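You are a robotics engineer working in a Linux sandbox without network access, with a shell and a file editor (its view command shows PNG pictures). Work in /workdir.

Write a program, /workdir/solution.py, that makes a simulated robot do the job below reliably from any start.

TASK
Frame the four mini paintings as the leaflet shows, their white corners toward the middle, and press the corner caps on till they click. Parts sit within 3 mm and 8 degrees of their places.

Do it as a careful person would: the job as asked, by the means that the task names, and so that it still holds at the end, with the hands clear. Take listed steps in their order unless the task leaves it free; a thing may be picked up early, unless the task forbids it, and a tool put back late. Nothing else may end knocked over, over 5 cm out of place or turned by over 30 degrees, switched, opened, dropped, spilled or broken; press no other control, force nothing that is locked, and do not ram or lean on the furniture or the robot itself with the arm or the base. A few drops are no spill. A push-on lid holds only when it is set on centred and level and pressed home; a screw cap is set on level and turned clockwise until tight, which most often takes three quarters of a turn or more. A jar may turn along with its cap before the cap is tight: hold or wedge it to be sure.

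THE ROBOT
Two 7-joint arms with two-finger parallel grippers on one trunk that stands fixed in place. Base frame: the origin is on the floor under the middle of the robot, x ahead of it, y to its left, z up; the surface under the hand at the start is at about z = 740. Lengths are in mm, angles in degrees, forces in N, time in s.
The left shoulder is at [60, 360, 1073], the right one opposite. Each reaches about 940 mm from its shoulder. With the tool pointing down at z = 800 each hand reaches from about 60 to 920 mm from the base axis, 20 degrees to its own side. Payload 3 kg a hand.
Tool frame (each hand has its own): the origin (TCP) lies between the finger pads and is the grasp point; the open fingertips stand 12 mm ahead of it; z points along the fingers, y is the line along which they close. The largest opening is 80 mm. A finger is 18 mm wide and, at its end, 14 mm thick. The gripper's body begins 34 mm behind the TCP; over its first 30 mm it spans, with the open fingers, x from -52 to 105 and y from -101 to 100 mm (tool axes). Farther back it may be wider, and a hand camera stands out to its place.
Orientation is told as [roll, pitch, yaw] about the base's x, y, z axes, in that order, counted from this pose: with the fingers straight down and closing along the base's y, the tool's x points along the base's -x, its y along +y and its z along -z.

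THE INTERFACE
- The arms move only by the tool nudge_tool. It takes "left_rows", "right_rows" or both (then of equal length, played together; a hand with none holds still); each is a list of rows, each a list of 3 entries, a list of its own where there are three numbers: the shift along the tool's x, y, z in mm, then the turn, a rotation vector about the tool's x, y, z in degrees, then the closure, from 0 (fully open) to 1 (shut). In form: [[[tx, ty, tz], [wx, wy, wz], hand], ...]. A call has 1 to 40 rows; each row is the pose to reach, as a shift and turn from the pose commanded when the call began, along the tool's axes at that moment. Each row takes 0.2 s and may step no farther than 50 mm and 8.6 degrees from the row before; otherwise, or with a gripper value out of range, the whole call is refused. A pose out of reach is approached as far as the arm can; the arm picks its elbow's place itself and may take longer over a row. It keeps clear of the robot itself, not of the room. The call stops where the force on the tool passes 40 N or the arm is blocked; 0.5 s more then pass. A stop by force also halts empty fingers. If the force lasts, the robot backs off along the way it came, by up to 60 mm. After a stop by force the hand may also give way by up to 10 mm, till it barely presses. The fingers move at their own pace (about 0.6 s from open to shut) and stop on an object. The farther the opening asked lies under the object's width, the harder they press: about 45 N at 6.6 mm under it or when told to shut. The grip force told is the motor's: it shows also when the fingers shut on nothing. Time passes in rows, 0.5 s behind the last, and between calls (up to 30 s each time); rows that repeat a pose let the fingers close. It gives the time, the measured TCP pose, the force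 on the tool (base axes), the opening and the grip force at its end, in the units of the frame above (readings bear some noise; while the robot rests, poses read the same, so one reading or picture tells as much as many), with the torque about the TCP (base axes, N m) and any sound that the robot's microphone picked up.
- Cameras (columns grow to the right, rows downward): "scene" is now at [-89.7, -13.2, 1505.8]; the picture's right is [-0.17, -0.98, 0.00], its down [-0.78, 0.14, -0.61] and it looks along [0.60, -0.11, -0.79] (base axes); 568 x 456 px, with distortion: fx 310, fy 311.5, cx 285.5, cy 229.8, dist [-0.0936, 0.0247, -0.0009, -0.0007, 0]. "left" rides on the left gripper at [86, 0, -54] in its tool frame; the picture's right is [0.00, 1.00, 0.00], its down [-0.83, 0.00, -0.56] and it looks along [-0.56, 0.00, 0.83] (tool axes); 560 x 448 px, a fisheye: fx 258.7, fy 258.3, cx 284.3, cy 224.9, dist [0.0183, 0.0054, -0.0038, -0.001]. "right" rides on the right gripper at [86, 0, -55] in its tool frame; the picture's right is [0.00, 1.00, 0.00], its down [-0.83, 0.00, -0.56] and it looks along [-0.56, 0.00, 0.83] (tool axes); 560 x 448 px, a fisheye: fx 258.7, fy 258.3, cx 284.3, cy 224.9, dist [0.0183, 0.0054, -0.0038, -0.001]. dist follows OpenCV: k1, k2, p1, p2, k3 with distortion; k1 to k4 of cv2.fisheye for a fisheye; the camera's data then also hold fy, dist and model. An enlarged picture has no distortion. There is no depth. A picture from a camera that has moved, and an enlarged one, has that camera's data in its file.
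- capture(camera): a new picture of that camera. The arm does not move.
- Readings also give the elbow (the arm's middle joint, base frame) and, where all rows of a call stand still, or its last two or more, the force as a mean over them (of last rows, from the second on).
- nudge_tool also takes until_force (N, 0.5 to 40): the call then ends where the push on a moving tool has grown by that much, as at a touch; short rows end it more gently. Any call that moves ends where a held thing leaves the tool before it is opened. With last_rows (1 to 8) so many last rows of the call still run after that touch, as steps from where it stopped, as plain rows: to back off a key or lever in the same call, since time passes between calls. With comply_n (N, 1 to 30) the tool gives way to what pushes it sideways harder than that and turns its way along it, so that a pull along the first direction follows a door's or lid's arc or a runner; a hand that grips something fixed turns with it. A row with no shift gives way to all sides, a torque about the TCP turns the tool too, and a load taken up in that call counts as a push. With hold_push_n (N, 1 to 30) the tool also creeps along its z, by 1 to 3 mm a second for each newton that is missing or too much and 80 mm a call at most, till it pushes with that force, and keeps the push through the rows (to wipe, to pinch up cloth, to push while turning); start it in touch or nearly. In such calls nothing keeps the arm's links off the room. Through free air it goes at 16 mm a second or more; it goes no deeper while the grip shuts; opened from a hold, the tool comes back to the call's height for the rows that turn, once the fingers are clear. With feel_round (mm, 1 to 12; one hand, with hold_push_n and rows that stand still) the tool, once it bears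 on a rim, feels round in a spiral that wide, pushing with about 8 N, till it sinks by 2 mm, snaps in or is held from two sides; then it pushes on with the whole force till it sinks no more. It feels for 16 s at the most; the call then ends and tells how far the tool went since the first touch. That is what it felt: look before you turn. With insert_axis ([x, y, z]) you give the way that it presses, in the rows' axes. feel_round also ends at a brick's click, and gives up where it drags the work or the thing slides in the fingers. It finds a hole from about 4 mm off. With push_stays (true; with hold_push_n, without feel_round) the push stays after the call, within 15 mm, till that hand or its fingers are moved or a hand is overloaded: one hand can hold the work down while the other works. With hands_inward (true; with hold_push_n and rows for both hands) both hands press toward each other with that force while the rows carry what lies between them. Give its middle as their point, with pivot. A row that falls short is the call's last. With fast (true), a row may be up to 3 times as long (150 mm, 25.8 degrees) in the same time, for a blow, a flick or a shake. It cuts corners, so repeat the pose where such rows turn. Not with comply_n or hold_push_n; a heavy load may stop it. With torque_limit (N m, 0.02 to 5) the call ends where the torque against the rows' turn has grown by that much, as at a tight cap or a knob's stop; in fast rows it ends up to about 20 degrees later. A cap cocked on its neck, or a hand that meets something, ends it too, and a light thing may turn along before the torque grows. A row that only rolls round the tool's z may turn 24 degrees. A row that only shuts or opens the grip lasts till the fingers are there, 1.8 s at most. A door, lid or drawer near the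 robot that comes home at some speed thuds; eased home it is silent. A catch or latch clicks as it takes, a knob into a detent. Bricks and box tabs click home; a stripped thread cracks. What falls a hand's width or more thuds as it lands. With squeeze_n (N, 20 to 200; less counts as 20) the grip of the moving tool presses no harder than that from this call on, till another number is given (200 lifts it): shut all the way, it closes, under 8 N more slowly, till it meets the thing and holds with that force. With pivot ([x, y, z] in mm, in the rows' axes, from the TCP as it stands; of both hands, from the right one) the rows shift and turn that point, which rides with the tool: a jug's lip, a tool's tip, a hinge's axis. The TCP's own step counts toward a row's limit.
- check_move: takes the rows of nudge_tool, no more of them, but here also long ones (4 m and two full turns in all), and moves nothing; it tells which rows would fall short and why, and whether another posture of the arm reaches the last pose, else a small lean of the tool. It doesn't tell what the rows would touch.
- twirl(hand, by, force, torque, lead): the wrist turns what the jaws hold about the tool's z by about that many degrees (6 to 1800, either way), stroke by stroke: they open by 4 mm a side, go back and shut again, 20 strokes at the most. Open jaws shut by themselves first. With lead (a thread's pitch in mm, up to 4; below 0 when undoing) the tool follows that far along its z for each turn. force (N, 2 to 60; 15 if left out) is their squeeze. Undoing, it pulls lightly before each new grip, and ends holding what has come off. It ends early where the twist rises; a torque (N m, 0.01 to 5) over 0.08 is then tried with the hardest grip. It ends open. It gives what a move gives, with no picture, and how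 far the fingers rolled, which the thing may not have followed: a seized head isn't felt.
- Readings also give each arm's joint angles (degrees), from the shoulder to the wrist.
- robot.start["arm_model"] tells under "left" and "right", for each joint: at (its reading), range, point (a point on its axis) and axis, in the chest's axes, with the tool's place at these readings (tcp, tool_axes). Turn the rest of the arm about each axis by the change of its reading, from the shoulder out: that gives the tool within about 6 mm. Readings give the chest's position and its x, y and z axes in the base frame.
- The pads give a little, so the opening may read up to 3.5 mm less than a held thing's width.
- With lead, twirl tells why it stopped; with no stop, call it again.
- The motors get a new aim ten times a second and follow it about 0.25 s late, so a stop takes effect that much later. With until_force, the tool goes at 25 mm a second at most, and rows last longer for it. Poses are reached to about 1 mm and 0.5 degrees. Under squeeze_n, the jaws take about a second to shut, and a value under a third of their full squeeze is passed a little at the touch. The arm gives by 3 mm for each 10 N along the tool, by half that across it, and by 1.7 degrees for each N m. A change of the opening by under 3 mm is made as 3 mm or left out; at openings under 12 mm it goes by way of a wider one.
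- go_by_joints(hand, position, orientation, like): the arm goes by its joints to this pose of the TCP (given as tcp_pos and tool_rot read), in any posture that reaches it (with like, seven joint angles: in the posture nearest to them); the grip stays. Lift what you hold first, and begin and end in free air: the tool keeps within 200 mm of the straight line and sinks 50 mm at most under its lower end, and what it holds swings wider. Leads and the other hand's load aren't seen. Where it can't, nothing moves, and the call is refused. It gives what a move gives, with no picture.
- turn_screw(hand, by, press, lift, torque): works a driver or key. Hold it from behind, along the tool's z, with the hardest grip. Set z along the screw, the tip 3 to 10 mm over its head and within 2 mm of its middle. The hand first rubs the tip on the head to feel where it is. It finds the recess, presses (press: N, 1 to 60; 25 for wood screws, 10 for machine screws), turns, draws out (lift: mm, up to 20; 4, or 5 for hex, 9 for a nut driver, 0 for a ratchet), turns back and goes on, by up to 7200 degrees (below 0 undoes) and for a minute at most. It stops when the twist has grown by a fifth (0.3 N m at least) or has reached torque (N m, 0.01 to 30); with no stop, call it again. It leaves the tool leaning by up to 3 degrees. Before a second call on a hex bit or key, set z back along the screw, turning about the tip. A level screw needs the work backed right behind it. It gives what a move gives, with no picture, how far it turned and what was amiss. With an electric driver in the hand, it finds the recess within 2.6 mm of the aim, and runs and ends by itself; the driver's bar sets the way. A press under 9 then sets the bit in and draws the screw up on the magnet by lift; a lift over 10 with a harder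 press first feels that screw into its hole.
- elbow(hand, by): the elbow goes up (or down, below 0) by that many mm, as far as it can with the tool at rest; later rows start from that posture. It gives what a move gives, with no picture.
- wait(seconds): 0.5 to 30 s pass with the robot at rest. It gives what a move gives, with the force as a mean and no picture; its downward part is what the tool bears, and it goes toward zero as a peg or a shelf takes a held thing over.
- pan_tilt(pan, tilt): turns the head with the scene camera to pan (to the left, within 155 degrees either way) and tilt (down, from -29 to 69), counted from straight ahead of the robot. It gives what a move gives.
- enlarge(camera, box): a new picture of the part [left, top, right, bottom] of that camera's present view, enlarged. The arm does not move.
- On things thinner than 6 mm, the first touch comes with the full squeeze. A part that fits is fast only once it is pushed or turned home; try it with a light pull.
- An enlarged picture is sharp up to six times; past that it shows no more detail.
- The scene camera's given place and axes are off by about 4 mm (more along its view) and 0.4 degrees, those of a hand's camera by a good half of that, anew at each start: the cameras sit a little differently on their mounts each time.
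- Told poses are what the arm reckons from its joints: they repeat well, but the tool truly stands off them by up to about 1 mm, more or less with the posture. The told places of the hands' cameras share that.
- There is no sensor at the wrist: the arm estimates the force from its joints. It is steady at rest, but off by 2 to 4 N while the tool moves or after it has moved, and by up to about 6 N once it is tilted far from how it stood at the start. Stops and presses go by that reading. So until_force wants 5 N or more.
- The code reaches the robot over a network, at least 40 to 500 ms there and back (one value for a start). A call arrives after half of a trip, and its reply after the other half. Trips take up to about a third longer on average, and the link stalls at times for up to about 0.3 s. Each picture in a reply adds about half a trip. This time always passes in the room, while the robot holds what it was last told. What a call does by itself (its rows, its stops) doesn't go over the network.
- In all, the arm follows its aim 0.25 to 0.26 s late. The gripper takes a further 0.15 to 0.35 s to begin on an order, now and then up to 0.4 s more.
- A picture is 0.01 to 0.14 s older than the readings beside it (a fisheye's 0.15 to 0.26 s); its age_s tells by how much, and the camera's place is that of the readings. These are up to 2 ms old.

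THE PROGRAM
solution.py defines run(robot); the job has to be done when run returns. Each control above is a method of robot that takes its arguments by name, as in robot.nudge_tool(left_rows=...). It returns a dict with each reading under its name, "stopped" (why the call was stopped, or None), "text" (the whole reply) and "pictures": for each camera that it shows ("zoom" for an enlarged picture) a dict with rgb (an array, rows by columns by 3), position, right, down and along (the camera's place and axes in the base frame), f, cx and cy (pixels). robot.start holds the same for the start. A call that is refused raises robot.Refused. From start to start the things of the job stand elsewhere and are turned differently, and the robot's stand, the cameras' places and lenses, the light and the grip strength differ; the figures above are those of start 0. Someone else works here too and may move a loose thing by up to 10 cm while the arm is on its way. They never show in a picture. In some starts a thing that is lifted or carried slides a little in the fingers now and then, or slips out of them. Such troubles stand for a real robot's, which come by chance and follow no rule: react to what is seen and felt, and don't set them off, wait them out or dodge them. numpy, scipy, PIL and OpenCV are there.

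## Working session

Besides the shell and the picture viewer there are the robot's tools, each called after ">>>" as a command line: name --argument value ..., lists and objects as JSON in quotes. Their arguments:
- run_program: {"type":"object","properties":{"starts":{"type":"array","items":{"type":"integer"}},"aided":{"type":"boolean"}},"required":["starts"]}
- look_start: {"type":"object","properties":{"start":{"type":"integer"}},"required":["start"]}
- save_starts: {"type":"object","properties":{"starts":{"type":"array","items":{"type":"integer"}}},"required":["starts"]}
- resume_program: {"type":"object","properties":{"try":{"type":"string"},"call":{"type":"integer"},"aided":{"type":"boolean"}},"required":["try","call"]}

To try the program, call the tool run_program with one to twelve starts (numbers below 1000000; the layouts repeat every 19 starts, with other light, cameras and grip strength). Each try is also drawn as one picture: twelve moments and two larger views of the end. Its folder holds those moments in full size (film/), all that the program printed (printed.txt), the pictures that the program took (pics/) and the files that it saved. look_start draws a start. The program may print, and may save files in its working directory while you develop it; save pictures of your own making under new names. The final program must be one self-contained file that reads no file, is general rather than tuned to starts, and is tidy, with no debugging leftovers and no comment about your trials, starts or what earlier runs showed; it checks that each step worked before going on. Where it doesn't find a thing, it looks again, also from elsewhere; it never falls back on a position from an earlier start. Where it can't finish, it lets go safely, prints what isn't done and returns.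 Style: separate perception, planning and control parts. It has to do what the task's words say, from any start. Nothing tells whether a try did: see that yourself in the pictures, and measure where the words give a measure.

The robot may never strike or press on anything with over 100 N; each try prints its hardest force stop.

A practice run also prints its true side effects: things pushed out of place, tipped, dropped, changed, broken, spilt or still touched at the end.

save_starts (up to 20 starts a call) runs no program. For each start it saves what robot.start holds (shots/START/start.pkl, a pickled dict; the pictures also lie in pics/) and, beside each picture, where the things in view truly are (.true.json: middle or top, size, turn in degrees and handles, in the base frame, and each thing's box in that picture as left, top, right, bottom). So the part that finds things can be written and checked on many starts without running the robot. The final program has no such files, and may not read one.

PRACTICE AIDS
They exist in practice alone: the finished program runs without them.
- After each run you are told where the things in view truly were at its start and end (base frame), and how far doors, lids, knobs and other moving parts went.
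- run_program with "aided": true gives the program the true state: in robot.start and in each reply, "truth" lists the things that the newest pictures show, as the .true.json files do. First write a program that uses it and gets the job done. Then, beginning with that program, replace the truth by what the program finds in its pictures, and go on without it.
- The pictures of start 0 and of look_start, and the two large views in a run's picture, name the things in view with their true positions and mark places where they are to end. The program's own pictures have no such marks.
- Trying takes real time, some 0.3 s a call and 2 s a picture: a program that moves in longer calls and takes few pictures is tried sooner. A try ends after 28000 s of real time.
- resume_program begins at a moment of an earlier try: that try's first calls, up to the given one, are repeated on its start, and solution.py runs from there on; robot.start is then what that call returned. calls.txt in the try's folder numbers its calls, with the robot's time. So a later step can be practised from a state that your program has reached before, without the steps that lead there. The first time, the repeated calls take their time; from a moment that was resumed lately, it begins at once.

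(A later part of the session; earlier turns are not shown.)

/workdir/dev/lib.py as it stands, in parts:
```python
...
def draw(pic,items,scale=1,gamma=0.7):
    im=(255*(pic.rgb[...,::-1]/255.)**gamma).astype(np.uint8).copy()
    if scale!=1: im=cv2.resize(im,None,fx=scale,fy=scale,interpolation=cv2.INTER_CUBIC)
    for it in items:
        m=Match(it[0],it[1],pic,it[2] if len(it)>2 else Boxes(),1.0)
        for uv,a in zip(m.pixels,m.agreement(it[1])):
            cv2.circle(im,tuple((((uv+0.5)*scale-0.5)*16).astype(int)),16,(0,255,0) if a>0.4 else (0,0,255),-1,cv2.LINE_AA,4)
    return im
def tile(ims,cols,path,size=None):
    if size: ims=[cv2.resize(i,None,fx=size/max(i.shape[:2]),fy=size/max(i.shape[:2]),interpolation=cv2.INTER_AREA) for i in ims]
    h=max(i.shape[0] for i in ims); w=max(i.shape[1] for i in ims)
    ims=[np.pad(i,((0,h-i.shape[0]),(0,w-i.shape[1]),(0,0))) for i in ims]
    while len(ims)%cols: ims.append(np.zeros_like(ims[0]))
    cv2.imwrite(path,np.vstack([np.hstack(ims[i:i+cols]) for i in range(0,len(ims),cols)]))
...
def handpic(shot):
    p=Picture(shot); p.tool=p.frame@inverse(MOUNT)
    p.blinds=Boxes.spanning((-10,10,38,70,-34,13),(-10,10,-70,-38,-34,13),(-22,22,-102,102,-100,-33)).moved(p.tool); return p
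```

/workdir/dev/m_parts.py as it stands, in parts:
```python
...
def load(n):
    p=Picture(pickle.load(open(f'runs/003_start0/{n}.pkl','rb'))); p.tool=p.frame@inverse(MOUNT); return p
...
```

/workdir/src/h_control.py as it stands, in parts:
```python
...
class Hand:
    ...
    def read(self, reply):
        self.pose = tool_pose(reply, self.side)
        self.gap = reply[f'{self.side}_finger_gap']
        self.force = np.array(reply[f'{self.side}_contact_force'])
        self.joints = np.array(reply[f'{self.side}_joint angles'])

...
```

```bash
cd /workdir; cat all_truth.txt | cut -c1-120 | head -420
```

```text
START 0 [537.6, 196.9, 1096.4] [0.0, 0.0, 0.0] [475.2, -240.6, 1074.7] [0.0, 0.0, 0.1] [-10.0, 52.5] [-0.0, -0.0, 1072.9
    blue mini painting [496.0, -461.0, 757.0] [70.0, 50.0, 16.0] 179.0 24 [740.0, 775.0] {}
    corner cap [329.0, -193.0, 765.0] [15.0, 15.0, 14.0] 81.0 0 [758.0, 771.0] {}
    corner cap [330.0, -61.0, 765.0] [15.0, 15.0, 14.0] -80.0 0 [758.0, 771.0] {}
    corner cap [457.0, 287.0, 747.0] [15.0, 15.0, 14.0] -4.0 88 [737.0, 758.0] {}
    corner cap [653.0, -149.0, 747.0] [15.0, 15.0, 14.0] -91.0 88 [738.0, 757.0] {}
    gold mini painting [515.0, 110.0, 766.0] [70.0, 50.0, 16.0] -90.0 0 [758.0, 774.0] {}
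    long rail [485.0, 190.0, 770.0] [226.0, 18.0, 24.0] 0.0 0 [758.0, 782.0] {}
    long rail [485.0, 245.0, 770.0] [226.0, 18.0, 24.0] 0.0 0 [758.0, 782.0] {}
    pink mini painting [600.0, 110.0, 766.0] [70.0, 50.0, 16.0] 90.0 0 [758.0, 774.0] {}
    short rail [485.0, -405.0, 770.0] [186.0, 18.0, 24.0] 0.0 0 [758.0, 782.0] {}
    short rail [485.0, -350.0, 770.0] [186.0, 18.0, 24.0] 0.0 0 [758.0, 782.0] {}
    spacer block [342.0, -362.0, 768.0] [52.0, 32.0, 20.0] -161.0 0 [758.0, 778.0] {}
    spacer block [356.0, -295.0, 768.0] [52.0, 32.0, 20.0] -42.0 0 [758.0, 778.0] {}
    spacer block [375.0, 83.0, 768.0] [52.0, 32.0, 20.0] 149.0 0 [758.0, 778.0] {}
    spacer block [438.0, 110.0, 768.0] [52.0, 32.0, 20.0] -87.0 0 [758.0, 778.0] {}
    teal mini painting [607.0, -267.0, 766.0] [70.0, 50.0, 16.0] -24.0 0 [758.0, 774.0] {}
START 1 [422.7, 369.0, 1004.4] [0.0, 0.0, 0.0] [480.1, -69.5, 996.9] [0.0, 0.0, 0.0] [12.6, 54.8] [-0.1, -0.1, 1073.0]
    blue mini painting [600.0, -120.0, 766.0] [70.0, 50.0, 16.0] -90.0 0 [758.0, 774.0] {}
    corner cap [326.0, -33.0, 765.0] [15.0, 15.0, 14.0] -64.0 0 [758.0, 771.0] {}
    corner cap [327.0, -220.0, 765.0] [15.0, 15.0, 14.0] -108.0 0 [758.0, 771.0] {}
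    corner cap [335.0, 335.0, 765.0] [15.0, 15.0, 14.0] 90.0 0 [758.0, 771.0] {}
    corner cap [374.0, -59.0, 765.0] [15.0, 15.0, 14.0] -125.0 0 [758.0, 771.0] {}
    gold mini painting [515.0, 260.0, 766.0] [70.0, 50.0, 16.0] -90.0 0 [758.0, 774.0] {}
    long rail [393.0, 440.0, 768.0] [226.0, 18.0, 24.0] -33.0 14 [740.0, 796.0] {}
    long rail [485.0, 340.0, 770.0] [226.0, 18.0, 24.0] 0.0 0 [758.0, 782.0] {}
    pink mini painting [600.0, 260.0, 766.0] [70.0, 50.0, 16.0] 90.0 0 [758.0, 774.0] {}
    short rail [485.0, -200.0, 770.0] [186.0, 18.0, 24.0] 0.0 0 [758.0, 782.0] {}
    short rail [509.0, -321.0, 749.0] [186.0, 18.0, 24.0] -11.0 90 [740.0, 758.0] {}
    spacer block [333.0, 269.0, 768.0] [52.0, 32.0, 20.0] -92.0 0 [758.0, 778.0] {}
    spacer block [370.0, -120.0, 768.0] [52.0, 32.0, 20.0] -85.0 0 [758.0, 778.0] {}
    spacer block [438.0, -120.0, 768.0] [52.0, 32.0, 20.0] -94.0 0 [758.0, 778.0] {}
    spacer block [562.0, 420.0, 768.0] [52.0, 32.0, 20.0] 76.0 0 [758.0, 778.0] {}
    teal mini painting [515.0, -120.0, 766.0] [70.0, 50.0, 16.0] 90.0 0 [758.0, 774.0] {}
START 2 [520.0, 155.5, 1096.6] [0.0, 0.0, 0.1] [547.3, -319.7, 1057.2] [0.0, 0.0, 0.1] [-5.7, 61.6] [-0.0, 0.0, 1073.1]
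    blue mini painting [550.0, -170.0, 766.0] [70.0, 50.0, 16.0] -90.0 0 [758.0, 774.0] {}
    corner cap [254.0, -28.0, 747.0] [15.0, 15.0, 14.0] -9.0 180 [740.0, 753.0] {}
    corner cap [318.0, -149.0, 765.0] [15.0, 15.0, 14.0] 26.0 0 [758.0, 771.0] {}
    corner cap [336.0, -48.0, 765.0] [15.0, 15.0, 14.0] 178.0 0 [758.0, 771.0] {}
    corner cap [412.0, 248.0, 765.0] [15.0, 15.0, 14.0] -57.0 0 [758.0, 771.0] {}
    gold mini painting [472.0, 202.0, 766.0] [70.0, 50.0, 16.0] 77.0 0 [758.0, 774.0] {}
    long rail [435.0, 290.0, 770.0] [226.0, 18.0, 24.0] 0.0 0 [758.0, 782.0] {}
    long rail [564.0, 346.0, 770.0] [226.0, 18.0, 24.0] 175.0 0 [758.0, 782.0] {}
    pink mini painting [550.0, 210.0, 766.0] [70.0, 50.0, 16.0] 90.0 0 [758.0, 774.0] {}
    short rail [400.0, -243.0, 770.0] [186.0, 18.0, 24.0] -8.0 0 [758.0, 782.0] {}
    short rail [481.0, -355.0, 765.0] [186.0, 18.0, 24.0] 157.0 21 [737.0, 793.0] {}
    spacer block [264.0, 162.0, 763.0] [52.0, 32.0, 20.0] 115.0 33 [740.0, 786.0] {}
    spacer block [309.0, 46.0, 768.0] [52.0, 32.0, 20.0] 37.0 0 [758.0, 778.0] {}
    spacer block [324.0, -324.0, 768.0] [52.0, 32.0, 20.0] 91.0 0 [758.0, 778.0] {}
    spacer block [576.0, -247.0, 768.0] [52.0, 32.0, 20.0] 39.0 0 [758.0, 778.0] {}
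    teal mini painting [419.0, -156.0, 766.0] [70.0, 50.0, 16.0] 143.0 0 [758.0, 774.0] {}
START 3 [479.7, 73.0, 1038.0] [0.0, 0.0, 0.1] [505.0, -442.2, 1093.0] [-0.1, -0.1, 0.1] [-8.8, 54.1] [0.1, 0.0, 1073.1]
    blue mini painting [600.0, -270.0, 766.0] [70.0, 50.0, 16.0] -90.0 0 [758.0, 774.0] {}
    corner cap [305.0, -316.0, 747.0] [15.0, 15.0, 14.0] 65.0 180 [740.0, 753.0] {}
    corner cap [426.0, -216.0, 765.0] [15.0, 15.0, 14.0] -170.0 0 [758.0, 771.0] {}
    corner cap [641.0, -159.0, 765.0] [15.0, 15.0, 14.0] 149.0 0 [758.0, 771.0] {}
    corner cap [688.0, -8.0, 747.0] [15.0, 15.0, 14.0] -78.0 88 [737.0, 758.0] {}
    gold mini painting [485.0, 107.0, 766.0] [70.0, 50.0, 16.0] 93.0 0 [758.0, 774.0] {}
    long rail [406.0, 301.0, 752.0] [226.0, 18.0, 24.0] 174.0 0 [740.0, 764.0] {}
    long rail [485.0, 190.0, 770.0] [226.0, 18.0, 24.0] 0.0 0 [758.0, 782.0] {}
    pink mini painting [612.0, 107.0, 766.0] [70.0, 50.0, 16.0] -143.0 0 [758.0, 774.0] {}
    short rail [390.0, -421.0, 770.0] [186.0, 18.0, 24.0] 13.0 0 [758.0, 782.0] {}
    short rail [588.0, -348.0, 770.0] [186.0, 18.0, 24.0] 174.0 0 [758.0, 782.0] {}
    spacer block [317.0, 129.0, 764.0] [52.0, 32.0, 20.0] -60.0 35 [740.0, 789.0] {}
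    spacer block [342.0, 48.0, 768.0] [52.0, 32.0, 20.0] -153.0 0 [758.0, 778.0] {}
    spacer block [385.0, -344.0, 768.0] [52.0, 32.0, 20.0] -170.0 0 [758.0, 778.0] {}
    spacer block [588.0, -430.0, 768.0] [52.0, 32.0, 20.0] -173.0 0 [758.0, 778.0] {}
    teal mini painting [498.0, -257.0, 766.0] [70.0, 50.0, 16.0] 150.0 0 [758.0, 774.0] {}
START 4 [620.2, 242.1, 1046.3] [0.0, 0.0, 0.0] [472.1, -274.4, 1005.6] [0.0, 0.0, 0.0] [-12.0, 65.1] [-0.1, 0.2, 1073.1]
    blue mini painting [550.0, -220.0, 766.0] [70.0, 50.0, 16.0] -90.0 0 [758.0, 774.0] {}
    corner cap [295.0, 102.0, 765.0] [15.0, 15.0, 14.0] 147.0 0 [758.0, 771.0] {}
    corner cap [306.0, 28.0, 765.0] [15.0, 15.0, 14.0] -143.0 0 [758.0, 771.0] {}
    corner cap [312.0, -140.0, 765.0] [15.0, 15.0, 14.0] -109.0 0 [758.0, 771.0] {}
    corner cap [614.0, -138.0, 747.0] [15.0, 15.0, 14.0] 153.0 180 [740.0, 753.0] {}
    gold mini painting [460.0, 139.0, 766.0] [70.0, 50.0, 16.0] 93.0 0 [758.0, 774.0] {}
    long rail [435.0, 240.0, 770.0] [226.0, 18.0, 24.0] 0.0 0 [758.0, 782.0] {}
    long rail [494.0, 282.0, 770.0] [226.0, 18.0, 24.0] 4.0 0 [758.0, 782.0] {}
    pink mini painting [550.0, 160.0, 766.0] [70.0, 50.0, 16.0] 90.0 0 [758.0, 774.0] {}
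    short rail [374.0, -366.0, 770.0] [186.0, 18.0, 24.0] 168.0 0 [758.0, 782.0] {}
    short rail [435.0, -300.0, 770.0] [186.0, 18.0, 24.0] 0.0 0 [758.0, 782.0] {}
    spacer block [287.0, 157.0, 768.0] [52.0, 32.0, 20.0] -7.0 0 [758.0, 778.0] {}
    spacer block [290.0, -213.0, 768.0] [52.0, 32.0, 20.0] 52.0 0 [758.0, 778.0] {}
    spacer block [366.0, -247.0, 768.0] [52.0, 32.0, 20.0] -112.0 0 [758.0, 778.0] {}
    spacer block [382.0, 178.0, 768.0] [52.0, 32.0, 20.0] -51.0 0 [758.0, 778.0] {}
    teal mini painting [459.0, -237.0, 766.0] [70.0, 50.0, 16.0] -87.0 0 [758.0, 774.0] {}
START 5 [521.5, 289.9, 1025.7] [0.0, 0.1, 0.1] [585.7, -166.4, 1054.9] [0.0, 0.1, 0.0] [3.6, 49.5] [-0.0, 0.0, 1073.1]
    blue mini painting [719.0, -123.0, 766.0] [70.0, 50.0, 16.0] 4.0 0 [758.0, 774.0] {}
    corner cap [416.0, -62.0, 747.0] [15.0, 15.0, 14.0] -23.0 0 [740.0, 753.0] {}
    corner cap [441.0, -97.0, 765.0] [15.0, 15.0, 14.0] 52.0 0 [758.0, 771.0] {}
    corner cap [475.0, 145.0, 765.0] [15.0, 15.0, 14.0] 100.0 0 [758.0, 771.0] {}
    corner cap [741.0, 158.0, 765.0] [15.0, 15.0, 14.0] 75.0 0 [758.0, 771.0] {}
    gold mini painting [615.0, 260.0, 766.0] [70.0, 50.0, 16.0] -90.0 0 [758.0, 774.0] {}
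    long rail [583.0, 444.0, 766.0] [226.0, 18.0, 24.0] 21.0 17 [740.0, 793.0] {}
    long rail [585.0, 340.0, 770.0] [226.0, 18.0, 24.0] 0.0 0 [758.0, 782.0] {}
    pink mini painting [711.0, 266.0, 766.0] [70.0, 50.0, 16.0] -105.0 0 [758.0, 774.0] {}
    short rail [585.0, -200.0, 770.0] [186.0, 18.0, 24.0] 0.0 0 [758.0, 782.0] {}
    short rail [683.0, -322.0, 749.0] [186.0, 18.0, 24.0] -176.0 90 [740.0, 758.0] {}
    spacer block [427.0, 291.0, 768.0] [52.0, 32.0, 20.0] 32.0 0 [758.0, 778.0] {}
    spacer block [449.0, -184.0, 768.0] [52.0, 32.0, 20.0] 172.0 0 [758.0, 778.0] {}
    spacer block [550.0, 249.0, 768.0] [52.0, 32.0, 20.0] 5.0 0 [758.0, 778.0] {}
    spacer block [717.0, -221.0, 768.0] [52.0, 32.0, 20.0] -119.0 0 [758.0, 778.0] {}
    teal mini painting [526.0, -307.0, 761.0] [70.0, 50.0, 16.0] 54.0 18 [740.0, 782.0] {}
START 6 [489.7, 211.7, 1037.7] [0.0, 0.1, 0.0] [535.7, -160.8, 1032.4] [0.0, 0.0, 0.1] [-9.1, 46.5] [-0.2, 0.0, 1073.0]
    blue mini painting [808.0, -277.0, 766.0] [70.0, 50.0, 16.0] 104.0 0 [758.0, 774.0] {}
    corner cap [514.0, 64.0, 747.0] [15.0, 15.0, 14.0] 148.0 0 [740.0, 753.0] {}
    corner cap [518.0, -55.0, 747.0] [15.0, 15.0, 14.0] -89.0 90 [739.0, 756.0] {}
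    corner cap [539.0, 239.0, 765.0] [15.0, 15.0, 14.0] 176.0 0 [758.0, 771.0] {}
    corner cap [563.0, 86.0, 765.0] [15.0, 15.0, 14.0] 155.0 0 [758.0, 771.0] {}
    gold mini painting [715.0, 160.0, 766.0] [70.0, 50.0, 16.0] -90.0 0 [758.0, 774.0] {}
    long rail [685.0, 240.0, 770.0] [226.0, 18.0, 24.0] 0.0 0 [758.0, 782.0] {}
    long rail [685.0, 295.0, 770.0] [226.0, 18.0, 24.0] 0.0 0 [758.0, 782.0] {}
    pink mini painting [800.0, 160.0, 766.0] [70.0, 50.0, 16.0] 90.0 0 [758.0, 774.0] {}
    short rail [602.0, -287.0, 770.0] [186.0, 18.0, 24.0] -4.0 0 [758.0, 782.0] {}
    short rail [614.0, -407.0, 766.0] [186.0, 18.0, 24.0] -44.0 14 [737.0, 795.0] {}
    spacer block [545.0, -112.0, 768.0] [52.0, 32.0, 20.0] -49.0 0 [758.0, 778.0] {}
    spacer block [549.0, -200.0, 768.0] [52.0, 32.0, 20.0] -90.0 0 [758.0, 778.0] {}
    spacer block [631.0, 141.0, 768.0] [52.0, 32.0, 20.0] 154.0 0 [758.0, 778.0] {}
    spacer block [753.0, -373.0, 768.0] [52.0, 32.0, 20.0] -85.0 0 [758.0, 778.0] {}
    teal mini painting [715.0, -220.0, 766.0] [70.0, 50.0, 16.0] 90.0 0 [758.0, 774.0] {}
START 7 [650.6, 244.3, 994.4] [0.0, 0.0, 0.0] [506.1, -192.4, 1046.3] [0.0, 0.0, 0.0] [-4.1, 53.1] [0.1, -0.2, 1073.1]
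    blue mini painting [618.0, -164.0, 766.0] [70.0, 50.0, 16.0] -94.0 0 [758.0, 774.0] {}
    corner cap [314.0, -223.0, 747.0] [15.0, 15.0, 14.0] 92.0 88 [737.0, 758.0] {}
    corner cap [359.0, 251.0, 765.0] [15.0, 15.0, 14.0] -69.0 0 [758.0, 771.0] {}
    corner cap [386.0, -9.0, 765.0] [15.0, 15.0, 14.0] 95.0 0 [758.0, 771.0] {}
    corner cap [417.0, -122.0, 765.0] [15.0, 15.0, 14.0] 167.0 0 [758.0, 771.0] {}
    gold mini painting [350.0, 113.0, 766.0] [70.0, 50.0, 16.0] -166.0 0 [758.0, 774.0] {}
    long rail [469.0, 378.0, 770.0] [226.0, 18.0, 24.0] -174.0 0 [758.0, 782.0] {}
    long rail [485.0, 290.0, 770.0] [226.0, 18.0, 24.0] 0.0 0 [758.0, 782.0] {}
    pink mini painting [634.0, 231.0, 766.0] [70.0, 50.0, 16.0] -83.0 0 [758.0, 774.0] {}
    short rail [422.0, -365.0, 749.0] [186.0, 18.0, 24.0] 10.0 90 [740.0, 758.0] {}
    short rail [457.0, -239.0, 770.0] [186.0, 18.0, 24.0] 179.0 0 [758.0, 782.0] {}
    spacer block [370.0, -170.0, 768.0] [52.0, 32.0, 20.0] -85.0 0 [758.0, 778.0] {}
    spacer block [438.0, 210.0, 768.0] [52.0, 32.0, 20.0] -87.0 0 [758.0, 778.0] {}
    spacer block [552.0, 242.0, 768.0] [52.0, 32.0, 20.0] -1.0 0 [758.0, 778.0] {}
    spacer block [561.0, -314.0, 768.0] [52.0, 32.0, 20.0] 11.0 0 [758.0, 778.0] {}
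    teal mini painting [515.0, -170.0, 766.0] [70.0, 50.0, 16.0] 90.0 0 [758.0, 774.0] {}
START 8 [503.5, 210.5, 1026.0] [0.0, 0.1, 0.0] [557.1, -239.9, 1005.1] [0.1, 0.0, 0.0] [6.9, 55.0] [-0.1, -0.1, 1073.0]
    blue mini painting [550.0, -120.0, 766.0] [70.0, 50.0, 16.0] -90.0 0 [758.0, 774.0] {}
    corner cap [290.0, -207.0, 765.0] [15.0, 15.0, 14.0] 77.0 0 [758.0, 771.0] {}
    corner cap [307.0, 190.0, 765.0] [15.0, 15.0, 14.0] 16.0 0 [758.0, 771.0] {}
    corner cap [319.0, 86.0, 765.0] [15.0, 15.0, 14.0] -9.0 0 [758.0, 771.0] {}
    corner cap [603.0, 171.0, 747.0] [15.0, 15.0, 14.0] 88.0 87 [737.0, 758.0] {}
    gold mini painting [465.0, 260.0, 766.0] [70.0, 50.0, 16.0] -90.0 0 [758.0, 774.0] {}
    long rail [435.0, 340.0, 770.0] [226.0, 18.0, 24.0] 0.0 0 [758.0, 782.0] {}
    long rail [509.0, 447.0, 767.0] [226.0, 18.0, 24.0] -40.0 11 [740.0, 794.0] {}
    pink mini painting [557.0, 244.0, 766.0] [70.0, 50.0, 16.0] 89.0 0 [758.0, 774.0] {}
    short rail [418.0, -306.0, 749.0] [186.0, 18.0, 24.0] -178.0 90 [740.0, 758.0] {}
    short rail [440.0, -225.0, 770.0] [186.0, 18.0, 24.0] -164.0 0 [758.0, 782.0] {}
    spacer block [280.0, 257.0, 768.0] [52.0, 32.0, 20.0] 117.0 0 [758.0, 778.0] {}
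    spacer block [320.0, -120.0, 768.0] [52.0, 32.0, 20.0] -85.0 0 [758.0, 778.0] {}
    spacer block [360.0, 277.0, 768.0] [52.0, 32.0, 20.0] 104.0 0 [758.0, 778.0] {}
    spacer block [388.0, -120.0, 768.0] [52.0, 32.0, 20.0] -94.0 0 [758.0, 778.0] {}
    teal mini painting [465.0, -120.0, 766.0] [70.0, 50.0, 16.0] 90.0 0 [758.0, 774.0] {}
START 9 [568.9, 269.6, 1086.5] [0.0, 0.0, 0.1] [652.6, -164.1, 1095.2] [-0.1, 0.0, 0.1] [4.4, 65.7] [0.0, 0.0, 1073.0]
    blue mini painting [550.0, -120.0, 766.0] [70.0, 50.0, 16.0] -90.0 0 [758.0, 774.0] {}
    corner cap [311.0, 188.0, 765.0] [15.0, 15.0, 14.0] -83.0 0 [758.0, 771.0] {}
    corner cap [330.0, 280.0, 765.0] [15.0, 15.0, 14.0] 4.0 0 [758.0, 771.0] {}
    corner cap [332.0, 45.0, 765.0] [15.0, 15.0, 14.0] 139.0 0 [758.0, 771.0] {}
    corner cap [607.0, 125.0, 747.0] [15.0, 15.0, 14.0] -100.0 0 [740.0, 753.0] {}
    gold mini painting [445.0, 245.0, 766.0] [70.0, 50.0, 16.0] -93.0 0 [758.0, 774.0] {}
    long rail [435.0, 340.0, 770.0] [226.0, 18.0, 24.0] 0.0 0 [758.0, 782.0] {}
    long rail [435.0, 395.0, 770.0] [226.0, 18.0, 24.0] 0.0 0 [758.0, 782.0] {}
    pink mini painting [557.0, 275.0, 766.0] [70.0, 50.0, 16.0] -134.0 0 [758.0, 774.0] {}
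    short rail [435.0, -255.0, 770.0] [186.0, 18.0, 24.0] 0.0 0 [758.0, 782.0] {}
    short rail [435.0, -200.0, 770.0] [186.0, 18.0, 24.0] 0.0 0 [758.0, 782.0] {}
    spacer block [267.0, 303.0, 765.0] [52.0, 32.0, 20.0] -50.0 33 [740.0, 789.0] {}
    spacer block [293.0, -27.0, 768.0] [52.0, 32.0, 20.0] 15.0 0 [758.0, 778.0] {}
    spacer block [294.0, -205.0, 768.0] [52.0, 32.0, 20.0] -167.0 0 [758.0, 778.0] {}
    spacer block [382.0, -313.0, 757.0] [52.0, 32.0, 20.0] -11.0 35 [740.0, 775.0] {}
    teal mini painting [465.0, -120.0, 766.0] [70.0, 50.0, 16.0] 90.0 0 [758.0, 774.0] {}
START 10 [480.2, 68.8, 1020.0] [0.0, 0.0, 0.0] [435.8, -286.7, 1048.9] [0.0, 0.0, 0.0] [-5.1, 53.1] [-0.1, 0.1, 1072.9]
    blue mini painting [600.0, -220.0, 766.0] [70.0, 50.0, 16.0] -90.0 0 [758.0, 774.0] {}
    corner cap [317.0, 35.0, 747.0] [15.0, 15.0, 14.0] -88.0 87 [737.0, 758.0] {}
    corner cap [334.0, -24.0, 765.0] [15.0, 15.0, 14.0] 62.0 0 [758.0, 771.0] {}
    corner cap [352.0, -181.0, 765.0] [15.0, 15.0, 14.0] 92.0 0 [758.0, 771.0] {}
    corner cap [374.0, -148.0, 765.0] [15.0, 15.0, 14.0] 157.0 0 [758.0, 771.0] {}
    gold mini painting [463.0, 140.0, 766.0] [70.0, 50.0, 16.0] 67.0 0 [758.0, 774.0] {}
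    long rail [485.0, 240.0, 770.0] [226.0, 18.0, 24.0] 0.0 0 [758.0, 782.0] {}
    long rail [500.0, 356.0, 749.0] [226.0, 18.0, 24.0] 176.0 90 [740.0, 758.0] {}
    pink mini painting [627.0, 166.0, 766.0] [70.0, 50.0, 16.0] 69.0 0 [758.0, 774.0] {}
    short rail [485.0, -300.0, 770.0] [186.0, 18.0, 24.0] 0.0 0 [758.0, 782.0] {}
    short rail [574.0, -401.0, 767.0] [186.0, 18.0, 24.0] -41.0 16 [737.0, 798.0] {}
    spacer block [297.0, 233.0, 756.0] [52.0, 32.0, 20.0] 94.0 90 [740.0, 772.0] {}
    spacer block [340.0, -249.0, 768.0] [52.0, 32.0, 20.0] -73.0 0 [758.0, 778.0] {}
    spacer block [368.0, 133.0, 768.0] [52.0, 32.0, 20.0] -117.0 0 [758.0, 778.0] {}
    spacer block [410.0, -402.0, 762.0] [52.0, 32.0, 20.0] -97.0 30 [740.0, 785.0] {}
    teal mini painting [447.0, -213.0, 766.0] [70.0, 50.0, 16.0] -75.0 0 [758.0, 774.0] {}
START 11 [600.1, 326.5, 1017.2] [-0.1, -0.1, 0.1] [503.1, -112.4, 1071.0] [0.0, 0.0, 0.0] [3.3, 53.4] [-0.1, 0.0, 1073.0
    blue mini painting [600.0, -120.0, 766.0] [70.0, 50.0, 16.0] -90.0 0 [758.0, 774.0] {}
    corner cap [335.0, 73.0, 765.0] [15.0, 15.0, 14.0] -66.0 0 [758.0, 771.0] {}
    corner cap [348.0, 370.0, 765.0] [15.0, 15.0, 14.0] -89.0 0 [758.0, 771.0] {}
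    corner cap [383.0, 113.0, 765.0] [15.0, 15.0, 14.0] 52.0 0 [758.0, 771.0] {}
    corner cap [587.0, -64.0, 765.0] [15.0, 15.0, 14.0] 92.0 0 [758.0, 771.0] {}
    gold mini painting [515.0, 260.0, 766.0] [70.0, 50.0, 16.0] -90.0 0 [758.0, 774.0] {}
    long rail [485.0, 340.0, 770.0] [226.0, 18.0, 24.0] 0.0 0 [758.0, 782.0] {}
    long rail [560.0, 394.0, 770.0] [226.0, 18.0, 24.0] 171.0 0 [758.0, 782.0] {}
    pink mini painting [616.0, 245.0, 766.0] [70.0, 50.0, 16.0] 108.0 0 [758.0, 774.0] {}
    short rail [476.0, -310.0, 764.0] [186.0, 18.0, 24.0] -153.0 18 [737.0, 791.0] {}
    short rail [485.0, -200.0, 770.0] [186.0, 18.0, 24.0] 0.0 0 [758.0, 782.0] {}
    spacer block [309.0, 173.0, 759.0] [52.0, 32.0, 20.0] 84.0 47 [740.0, 777.0] {}
    spacer block [355.0, -201.0, 768.0] [52.0, 32.0, 20.0] -101.0 0 [758.0, 778.0] {}
    spacer block [408.0, 438.0, 765.0] [52.0, 32.0, 20.0] 134.0 33 [740.0, 789.0] {}
    spacer block [438.0, -120.0, 768.0] [52.0, 32.0, 20.0] -94.0 0 [758.0, 778.0] {}
    teal mini painting [515.0, -120.0, 766.0] [70.0, 50.0, 16.0] 90.0 0 [758.0, 774.0] {}
START 12 [602.7, 169.3, 1098.4] [0.0, 0.1, 0.0] [567.8, -333.0, 1082.3] [0.0, 0.0, 0.0] [8.8, 64.7] [0.1, -0.1, 1072.9]
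    blue mini painting [550.0, -220.0, 766.0] [70.0, 50.0, 16.0] -90.0 0 [758.0, 774.0] {}
    corner cap [284.0, 53.0, 765.0] [15.0, 15.0, 14.0] -150.0 0 [758.0, 771.0] {}
    corner cap [316.0, -155.0, 765.0] [15.0, 15.0, 14.0] 135.0 0 [758.0, 771.0] {}
    corner cap [325.0, 59.0, 765.0] [15.0, 15.0, 14.0] 44.0 0 [758.0, 771.0] {}
    floater frame leaflet [760.0, -8.0, 873.0] [420.0, 193.0, 265.0] -95.0 0 [740.0, 1005.0] {}
    gold mini painting [465.0, 160.0, 766.0] [70.0, 50.0, 16.0] -90.0 0 [758.0, 774.0] {}
    long rail [368.0, 285.0, 770.0] [226.0, 18.0, 24.0] -175.0 0 [758.0, 782.0] {}
    long rail [435.0, 240.0, 770.0] [226.0, 18.0, 24.0] 0.0 0 [758.0, 782.0] {}
    pink mini painting [550.0, 160.0, 766.0] [70.0, 50.0, 16.0] 90.0 0 [758.0, 774.0] {}
    short rail [435.0, -355.0, 770.0] [186.0, 18.0, 24.0] 0.0 0 [758.0, 782.0] {}
    short rail [435.0, -300.0, 770.0] [186.0, 18.0, 24.0] 0.0 0 [758.0, 782.0] {}
    spacer block [266.0, 112.0, 764.0] [52.0, 32.0, 20.0] -2.0 37 [740.0, 788.0] {}
    spacer block [320.0, -220.0, 768.0] [52.0, 32.0, 20.0] -85.0 0 [758.0, 778.0] {}
    spacer block [388.0, -220.0, 768.0] [52.0, 32.0, 20.0] -94.0 0 [758.0, 778.0] {}
    spacer block [388.0, 160.0, 768.0] [52.0, 32.0, 20.0] -87.0 0 [758.0, 778.0] {}
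    teal mini painting [465.0, -220.0, 766.0] [70.0, 50.0, 16.0] 90.0 0 [758.0, 774.0] {}
START 13 [465.1, 299.9, 1006.6] [-0.1, 0.0, 0.2] [663.2, -24.7, 1059.1] [0.0, -0.1, 0.0] [4.2, 51.4] [0.0, -0.0, 1073.0]
    blue mini painting [650.0, -70.0, 766.0] [70.0, 50.0, 16.0] -90.0 0 [758.0, 774.0] {}
    corner cap [356.0, 300.0, 747.0] [15.0, 15.0, 14.0] -130.0 180 [740.0, 753.0] {}
    corner cap [389.0, 438.0, 765.0] [15.0, 15.0, 14.0] -101.0 0 [758.0, 771.0] {}
    corner cap [404.0, 83.0, 765.0] [15.0, 15.0, 14.0] -73.0 0 [758.0, 771.0] {}
    corner cap [437.0, 30.0, 765.0] [15.0, 15.0, 14.0] -86.0 0 [758.0, 771.0] {}
    gold mini painting [565.0, 310.0, 766.0] [70.0, 50.0, 16.0] -90.0 0 [758.0, 774.0] {}
    long rail [472.0, 382.0, 770.0] [226.0, 18.0, 24.0] 2.0 0 [758.0, 782.0] {}
    long rail [535.0, 445.0, 770.0] [226.0, 18.0, 24.0] 0.0 0 [758.0, 782.0] {}
    pink mini painting [640.0, 291.0, 766.0] [70.0, 50.0, 16.0] -90.0 0 [758.0, 774.0] {}
    short rail [535.0, -150.0, 770.0] [186.0, 18.0, 24.0] 0.0 0 [758.0, 782.0] {}
    short rail [538.0, -269.0, 749.0] [186.0, 18.0, 24.0] -5.0 90 [740.0, 758.0] {}
    spacer block [378.0, 135.0, 768.0] [52.0, 32.0, 20.0] -159.0 0 [758.0, 778.0] {}
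    spacer block [410.0, -90.0, 768.0] [52.0, 32.0, 20.0] -157.0 0 [758.0, 778.0] {}
    spacer block [488.0, -70.0, 768.0] [52.0, 32.0, 20.0] -94.0 0 [758.0, 778.0] {}
    spacer block [488.0, 310.0, 768.0] [52.0, 32.0, 20.0] -87.0 0 [758.0, 778.0] {}
    teal mini painting [565.0, -70.0, 766.0] [70.0, 50.0, 16.0] 90.0 0 [758.0, 774.0] {}
START 14 [391.1, 377.9, 1060.6] [0.0, 0.1, 0.0] [408.9, -34.2, 1083.6] [0.0, 0.0, 0.0] [6.8, 55.8] [0.1, 0.0, 1072.9]
    blue mini painting [550.0, -70.0, 766.0] [70.0, 50.0, 16.0] -90.0 0 [758.0, 774.0] {}
    corner cap [255.0, 111.0, 747.0] [15.0, 15.0, 14.0] -10.0 180 [740.0, 753.0] {}
    corner cap [256.0, -79.0, 747.0] [15.0, 15.0, 14.0] -86.0 180 [740.0, 753.0] {}
    corner cap [278.0, 322.0, 765.0] [15.0, 15.0, 14.0] -8.0 0 [758.0, 771.0] {}
    corner cap [614.0, 144.0, 747.0] [15.0, 15.0, 14.0] 67.0 180 [740.0, 753.0] {}
    gold mini painting [465.0, 310.0, 766.0] [70.0, 50.0, 16.0] -90.0 0 [758.0, 774.0] {}
    long rail [435.0, 390.0, 770.0] [226.0, 18.0, 24.0] 0.0 0 [758.0, 782.0] {}
    long rail [435.0, 445.0, 770.0] [226.0, 18.0, 24.0] 0.0 0 [758.0, 782.0] {}
    pink mini painting [550.0, 310.0, 766.0] [70.0, 50.0, 16.0] 90.0 0 [758.0, 774.0] {}
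    short rail [435.0, -150.0, 770.0] [186.0, 18.0, 24.0] 0.0 0 [758.0, 782.0] {}
    short rail [510.0, -250.0, 767.0] [186.0, 18.0, 24.0] -146.0 19 [737.0, 798.0] {}
    spacer block [281.0, 253.0, 768.0] [52.0, 32.0, 20.0] 149.0 0 [758.0, 778.0] {}
    spacer block [298.0, -146.0, 768.0] [52.0, 32.0, 20.0] 141.0 0 [758.0, 778.0] {}
    spacer block [373.0, -73.0, 768.0] [52.0, 32.0, 20.0] 91.0 0 [758.0, 778.0] {}
    spacer block [378.0, 314.0, 768.0] [52.0, 32.0, 20.0] 59.0 0 [758.0, 778.0] {}
    teal mini painting [351.0, -258.0, 760.0] [70.0, 50.0, 16.0] -167.0 22 [740.0, 779.0] {}
START 15 [461.0, 269.2, 1013.0] [0.0, 0.0, 0.1] [571.4, -168.3, 1099.5] [0.0, 0.0, 0.0] [14.1, 53.1] [-0.1, -0.1, 1073.0
    blue mini painting [587.0, -139.0, 766.0] [70.0, 50.0, 16.0] 79.0 0 [758.0, 774.0] {}
    corner cap [343.0, -11.0, 765.0] [15.0, 15.0, 14.0] -59.0 0 [758.0, 771.0] {}
    corner cap [352.0, 72.0, 765.0] [15.0, 15.0, 14.0] 176.0 0 [758.0, 771.0] {}
    corner cap [373.0, 158.0, 765.0] [15.0, 15.0, 14.0] 48.0 0 [758.0, 771.0] {}
    corner cap [387.0, -29.0, 765.0] [15.0, 15.0, 14.0] 84.0 0 [758.0, 771.0] {}
    gold mini painting [498.0, 300.0, 766.0] [70.0, 50.0, 16.0] -88.0 0 [758.0, 774.0] {}
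    long rail [485.0, 390.0, 770.0] [226.0, 18.0, 24.0] 0.0 0 [758.0, 782.0] {}
    long rail [527.0, 487.0, 768.0] [226.0, 18.0, 24.0] -23.0 18 [740.0, 797.0] {}
    pink mini painting [587.0, 286.0, 766.0] [70.0, 50.0, 16.0] 24.0 0 [758.0, 774.0] {}
    short rail [468.0, -238.0, 770.0] [186.0, 18.0, 24.0] 179.0 0 [758.0, 782.0] {}
    short rail [485.0, -205.0, 770.0] [186.0, 18.0, 24.0] 0.0 0 [758.0, 782.0] {}
    spacer block [299.0, 372.0, 756.0] [52.0, 32.0, 20.0] -98.0 90 [740.0, 772.0] {}
    spacer block [341.0, -106.0, 768.0] [52.0, 32.0, 20.0] -114.0 0 [758.0, 778.0] {}
    spacer block [419.0, 340.0, 768.0] [52.0, 32.0, 20.0] -97.0 0 [758.0, 778.0] {}
    spacer block [436.0, -99.0, 768.0] [52.0, 32.0, 20.0] -109.0 0 [758.0, 778.0] {}
    teal mini painting [515.0, -70.0, 766.0] [70.0, 50.0, 16.0] 90.0 0 [758.0, 774.0] {}
START 16 [553.8, 343.2, 1090.0] [0.0, 0.0, 0.0] [621.8, -166.5, 1022.1] [0.0, 0.0, 0.0] [3.1, 51.5] [-0.2, 0.0, 1073.0]
    blue mini painting [650.0, -170.0, 766.0] [70.0, 50.0, 16.0] -90.0 0 [758.0, 774.0] {}
    corner cap [355.0, 11.0, 747.0] [15.0, 15.0, 14.0] 101.0 180 [740.0, 753.0] {}
    corner cap [365.0, -59.0, 747.0] [15.0, 15.0, 14.0] 143.0 0 [740.0, 753.0] {}
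    corner cap [400.0, 274.0, 765.0] [15.0, 15.0, 14.0] 163.0 0 [758.0, 771.0] {}
    corner cap [407.0, -54.0, 765.0] [15.0, 15.0, 14.0] 87.0 0 [758.0, 771.0] {}
    gold mini painting [565.0, 210.0, 766.0] [70.0, 50.0, 16.0] -90.0 0 [758.0, 774.0] {}
    long rail [535.0, 290.0, 770.0] [226.0, 18.0, 24.0] 0.0 0 [758.0, 782.0] {}
    long rail [552.0, 364.0, 770.0] [226.0, 18.0, 24.0] -158.0 0 [758.0, 782.0] {}
    pink mini painting [650.0, 210.0, 766.0] [70.0, 50.0, 16.0] 90.0 0 [758.0, 774.0] {}
    short rail [535.0, -250.0, 770.0] [186.0, 18.0, 24.0] 0.0 0 [758.0, 782.0] {}
    short rail [558.0, -372.0, 749.0] [186.0, 18.0, 24.0] 1.0 90 [740.0, 758.0] {}
    spacer block [381.0, 205.0, 768.0] [52.0, 32.0, 20.0] 50.0 0 [758.0, 778.0] {}
    spacer block [420.0, -170.0, 768.0] [52.0, 32.0, 20.0] -85.0 0 [758.0, 778.0] {}
    spacer block [488.0, -170.0, 768.0] [52.0, 32.0, 20.0] -94.0 0 [758.0, 778.0] {}
    spacer block [494.0, 176.0, 768.0] [52.0, 32.0, 20.0] -61.0 0 [758.0, 778.0] {}
    teal mini painting [565.0, -170.0, 766.0] [70.0, 50.0, 16.0] 90.0 0 [758.0, 774.0] {}
START 17 [471.4, 264.4, 1065.8] [0.0, 0.0, 0.0] [570.9, -116.6, 1086.5] [0.0, 0.0, 0.1] [4.9, 54.7] [0.0, 0.1, 1073.1]
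    blue mini painting [550.0, -120.0, 766.0] [70.0, 50.0, 16.0] -90.0 0 [758.0, 774.0] {}
    corner cap [281.0, 236.0, 765.0] [15.0, 15.0, 14.0] 57.0 0 [758.0, 771.0] {}
    corner cap [325.0, 203.0, 765.0] [15.0, 15.0, 14.0] -85.0 0 [758.0, 771.0] {}
    corner cap [326.0, -52.0, 765.0] [15.0, 15.0, 14.0] 109.0 0 [758.0, 771.0] {}
    corner cap [605.0, 111.0, 747.0] [15.0, 15.0, 14.0] 95.0 0 [740.0, 753.0] {}
    gold mini painting [465.0, 260.0, 766.0] [70.0, 50.0, 16.0] -90.0 0 [758.0, 774.0] {}
    long rail [435.0, 340.0, 770.0] [226.0, 18.0, 24.0] 0.0 0 [758.0, 782.0] {}
    long rail [535.0, 397.0, 770.0] [226.0, 18.0, 24.0] -10.0 0 [758.0, 782.0] {}
    pink mini painting [568.0, 271.0, 766.0] [70.0, 50.0, 16.0] -53.0 0 [758.0, 774.0] {}
    short rail [519.0, -203.0, 770.0] [186.0, 18.0, 24.0] -3.0 0 [758.0, 782.0] {}
    short rail [530.0, -271.0, 770.0] [186.0, 18.0, 24.0] -2.0 0 [758.0, 782.0] {}
    spacer block [303.0, -231.0, 768.0] [52.0, 32.0, 20.0] -63.0 0 [758.0, 778.0] {}
    spacer block [307.0, 33.0, 768.0] [52.0, 32.0, 20.0] 5.0 0 [758.0, 778.0] {}
    spacer block [309.0, -122.0, 768.0] [52.0, 32.0, 20.0] -27.0 0 [758.0, 778.0] {}
    spacer block [378.0, 289.0, 768.0] [52.0, 32.0, 20.0] -96.0 0 [758.0, 778.0] {}
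    teal mini painting [429.0, -121.0, 766.0] [70.0, 50.0, 16.0] 141.0 0 [758.0, 774.0] {}
START 18 [621.8, 306.4, 1009.2] [0.0, 0.0, 0.0] [547.0, -212.2, 1091.8] [0.0, -0.1, 0.1] [-1.0, 45.4] [0.1, -0.0, 1073.0
    blue mini painting [800.0, -220.0, 766.0] [70.0, 50.0, 16.0] -90.0 0 [758.0, 774.0] {}
    corner cap [518.0, -108.0, 747.0] [15.0, 15.0, 14.0] 99.0 87 [737.0, 758.0] {}
    corner cap [518.0, -67.0, 747.0] [15.0, 15.0, 14.0] 82.0 87 [737.0, 758.0] {}
    corner cap [538.0, 195.0, 765.0] [15.0, 15.0, 14.0] 105.0 0 [758.0, 771.0] {}
    corner cap [578.0, 169.0, 765.0] [15.0, 15.0, 14.0] -89.0 0 [758.0, 771.0] {}
    gold mini painting [699.0, 182.0, 766.0] [70.0, 50.0, 16.0] 89.0 0 [758.0, 774.0] {}
    long rail [685.0, 240.0, 770.0] [226.0, 18.0, 24.0] 0.0 0 [758.0, 782.0] {}
    long rail [766.0, 303.0, 770.0] [226.0, 18.0, 24.0] -165.0 0 [758.0, 782.0] {}
    pink mini painting [814.0, 135.0, 766.0] [70.0, 50.0, 16.0] 149.0 0 [758.0, 774.0] {}
    short rail [685.0, -300.0, 770.0] [186.0, 18.0, 24.0] 0.0 0 [758.0, 782.0] {}
    short rail [700.0, -386.0, 770.0] [186.0, 18.0, 24.0] -166.0 0 [758.0, 782.0] {}
    spacer block [515.0, 248.0, 763.0] [52.0, 32.0, 20.0] 111.0 36 [740.0, 786.0] {}
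    spacer block [541.0, 100.0, 768.0] [52.0, 32.0, 20.0] 29.0 0 [758.0, 778.0] {}
    spacer block [548.0, -240.0, 768.0] [52.0, 32.0, 20.0] 61.0 0 [758.0, 778.0] {}
    spacer block [623.0, -203.0, 768.0] [52.0, 32.0, 20.0] -81.0 0 [758.0, 778.0] {}
    teal mini painting [715.0, -220.0, 766.0] [70.0, 50.0, 16.0] 90.0 0 [758.0, 774.0] {}
```

View /workdir/start0/pics/000_scene.png

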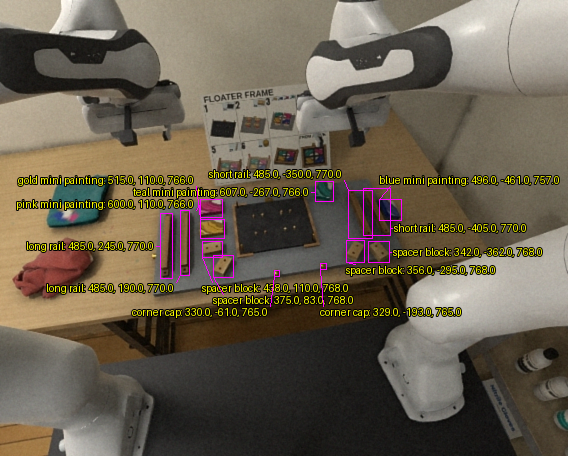

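```bash
cd /workdir; cat > dev/t.py <<'EOF'
exec(open('/workdir/dev/lib.py').read())
import sys
s=int(sys.argv[1])
d=pickle.load(open(f'data/survey{s}.pkl','rb'))
print(d.keys())
ims=[draw(handpic(d[k]),[],1.5,0.8) for k in ('v1_left','v1_right','v2_left','v2_right')]
tile(ims,2,'v/a.jpg')
print(d['v1_left'].keys(), d['v1_left']['read'].keys())
print(d['v1_left']['read']['truth'][0])
EOF
python3 dev/t.py 10
```

```text
dict_keys(['v1_left', 'f0_left', 'f1_left', 'p1_left', 'v1_right', 'f0_right', 'f1_right', 'p1_right', 'v2_left', 'p2_left', 'v2_right', 'p2_right', 'scene', 'leaf'])
dict_keys(['position', 'right', 'down', 'along', 'f', 'cx', 'cy', 'fy', 'dist', 'model', 'age_s', 'rgb', 'read', 'cam']) dict_keys(['stopped', 'taken', 'truth'])
{'name': 'spacer block', 'centre': [297.0, 233.0, 756.0], 'size': [52.0, 32.0, 20.0], 'yaw': 94.0, 'tilt': 90, 'foot_top_z': [740.0, 772.0]}
```

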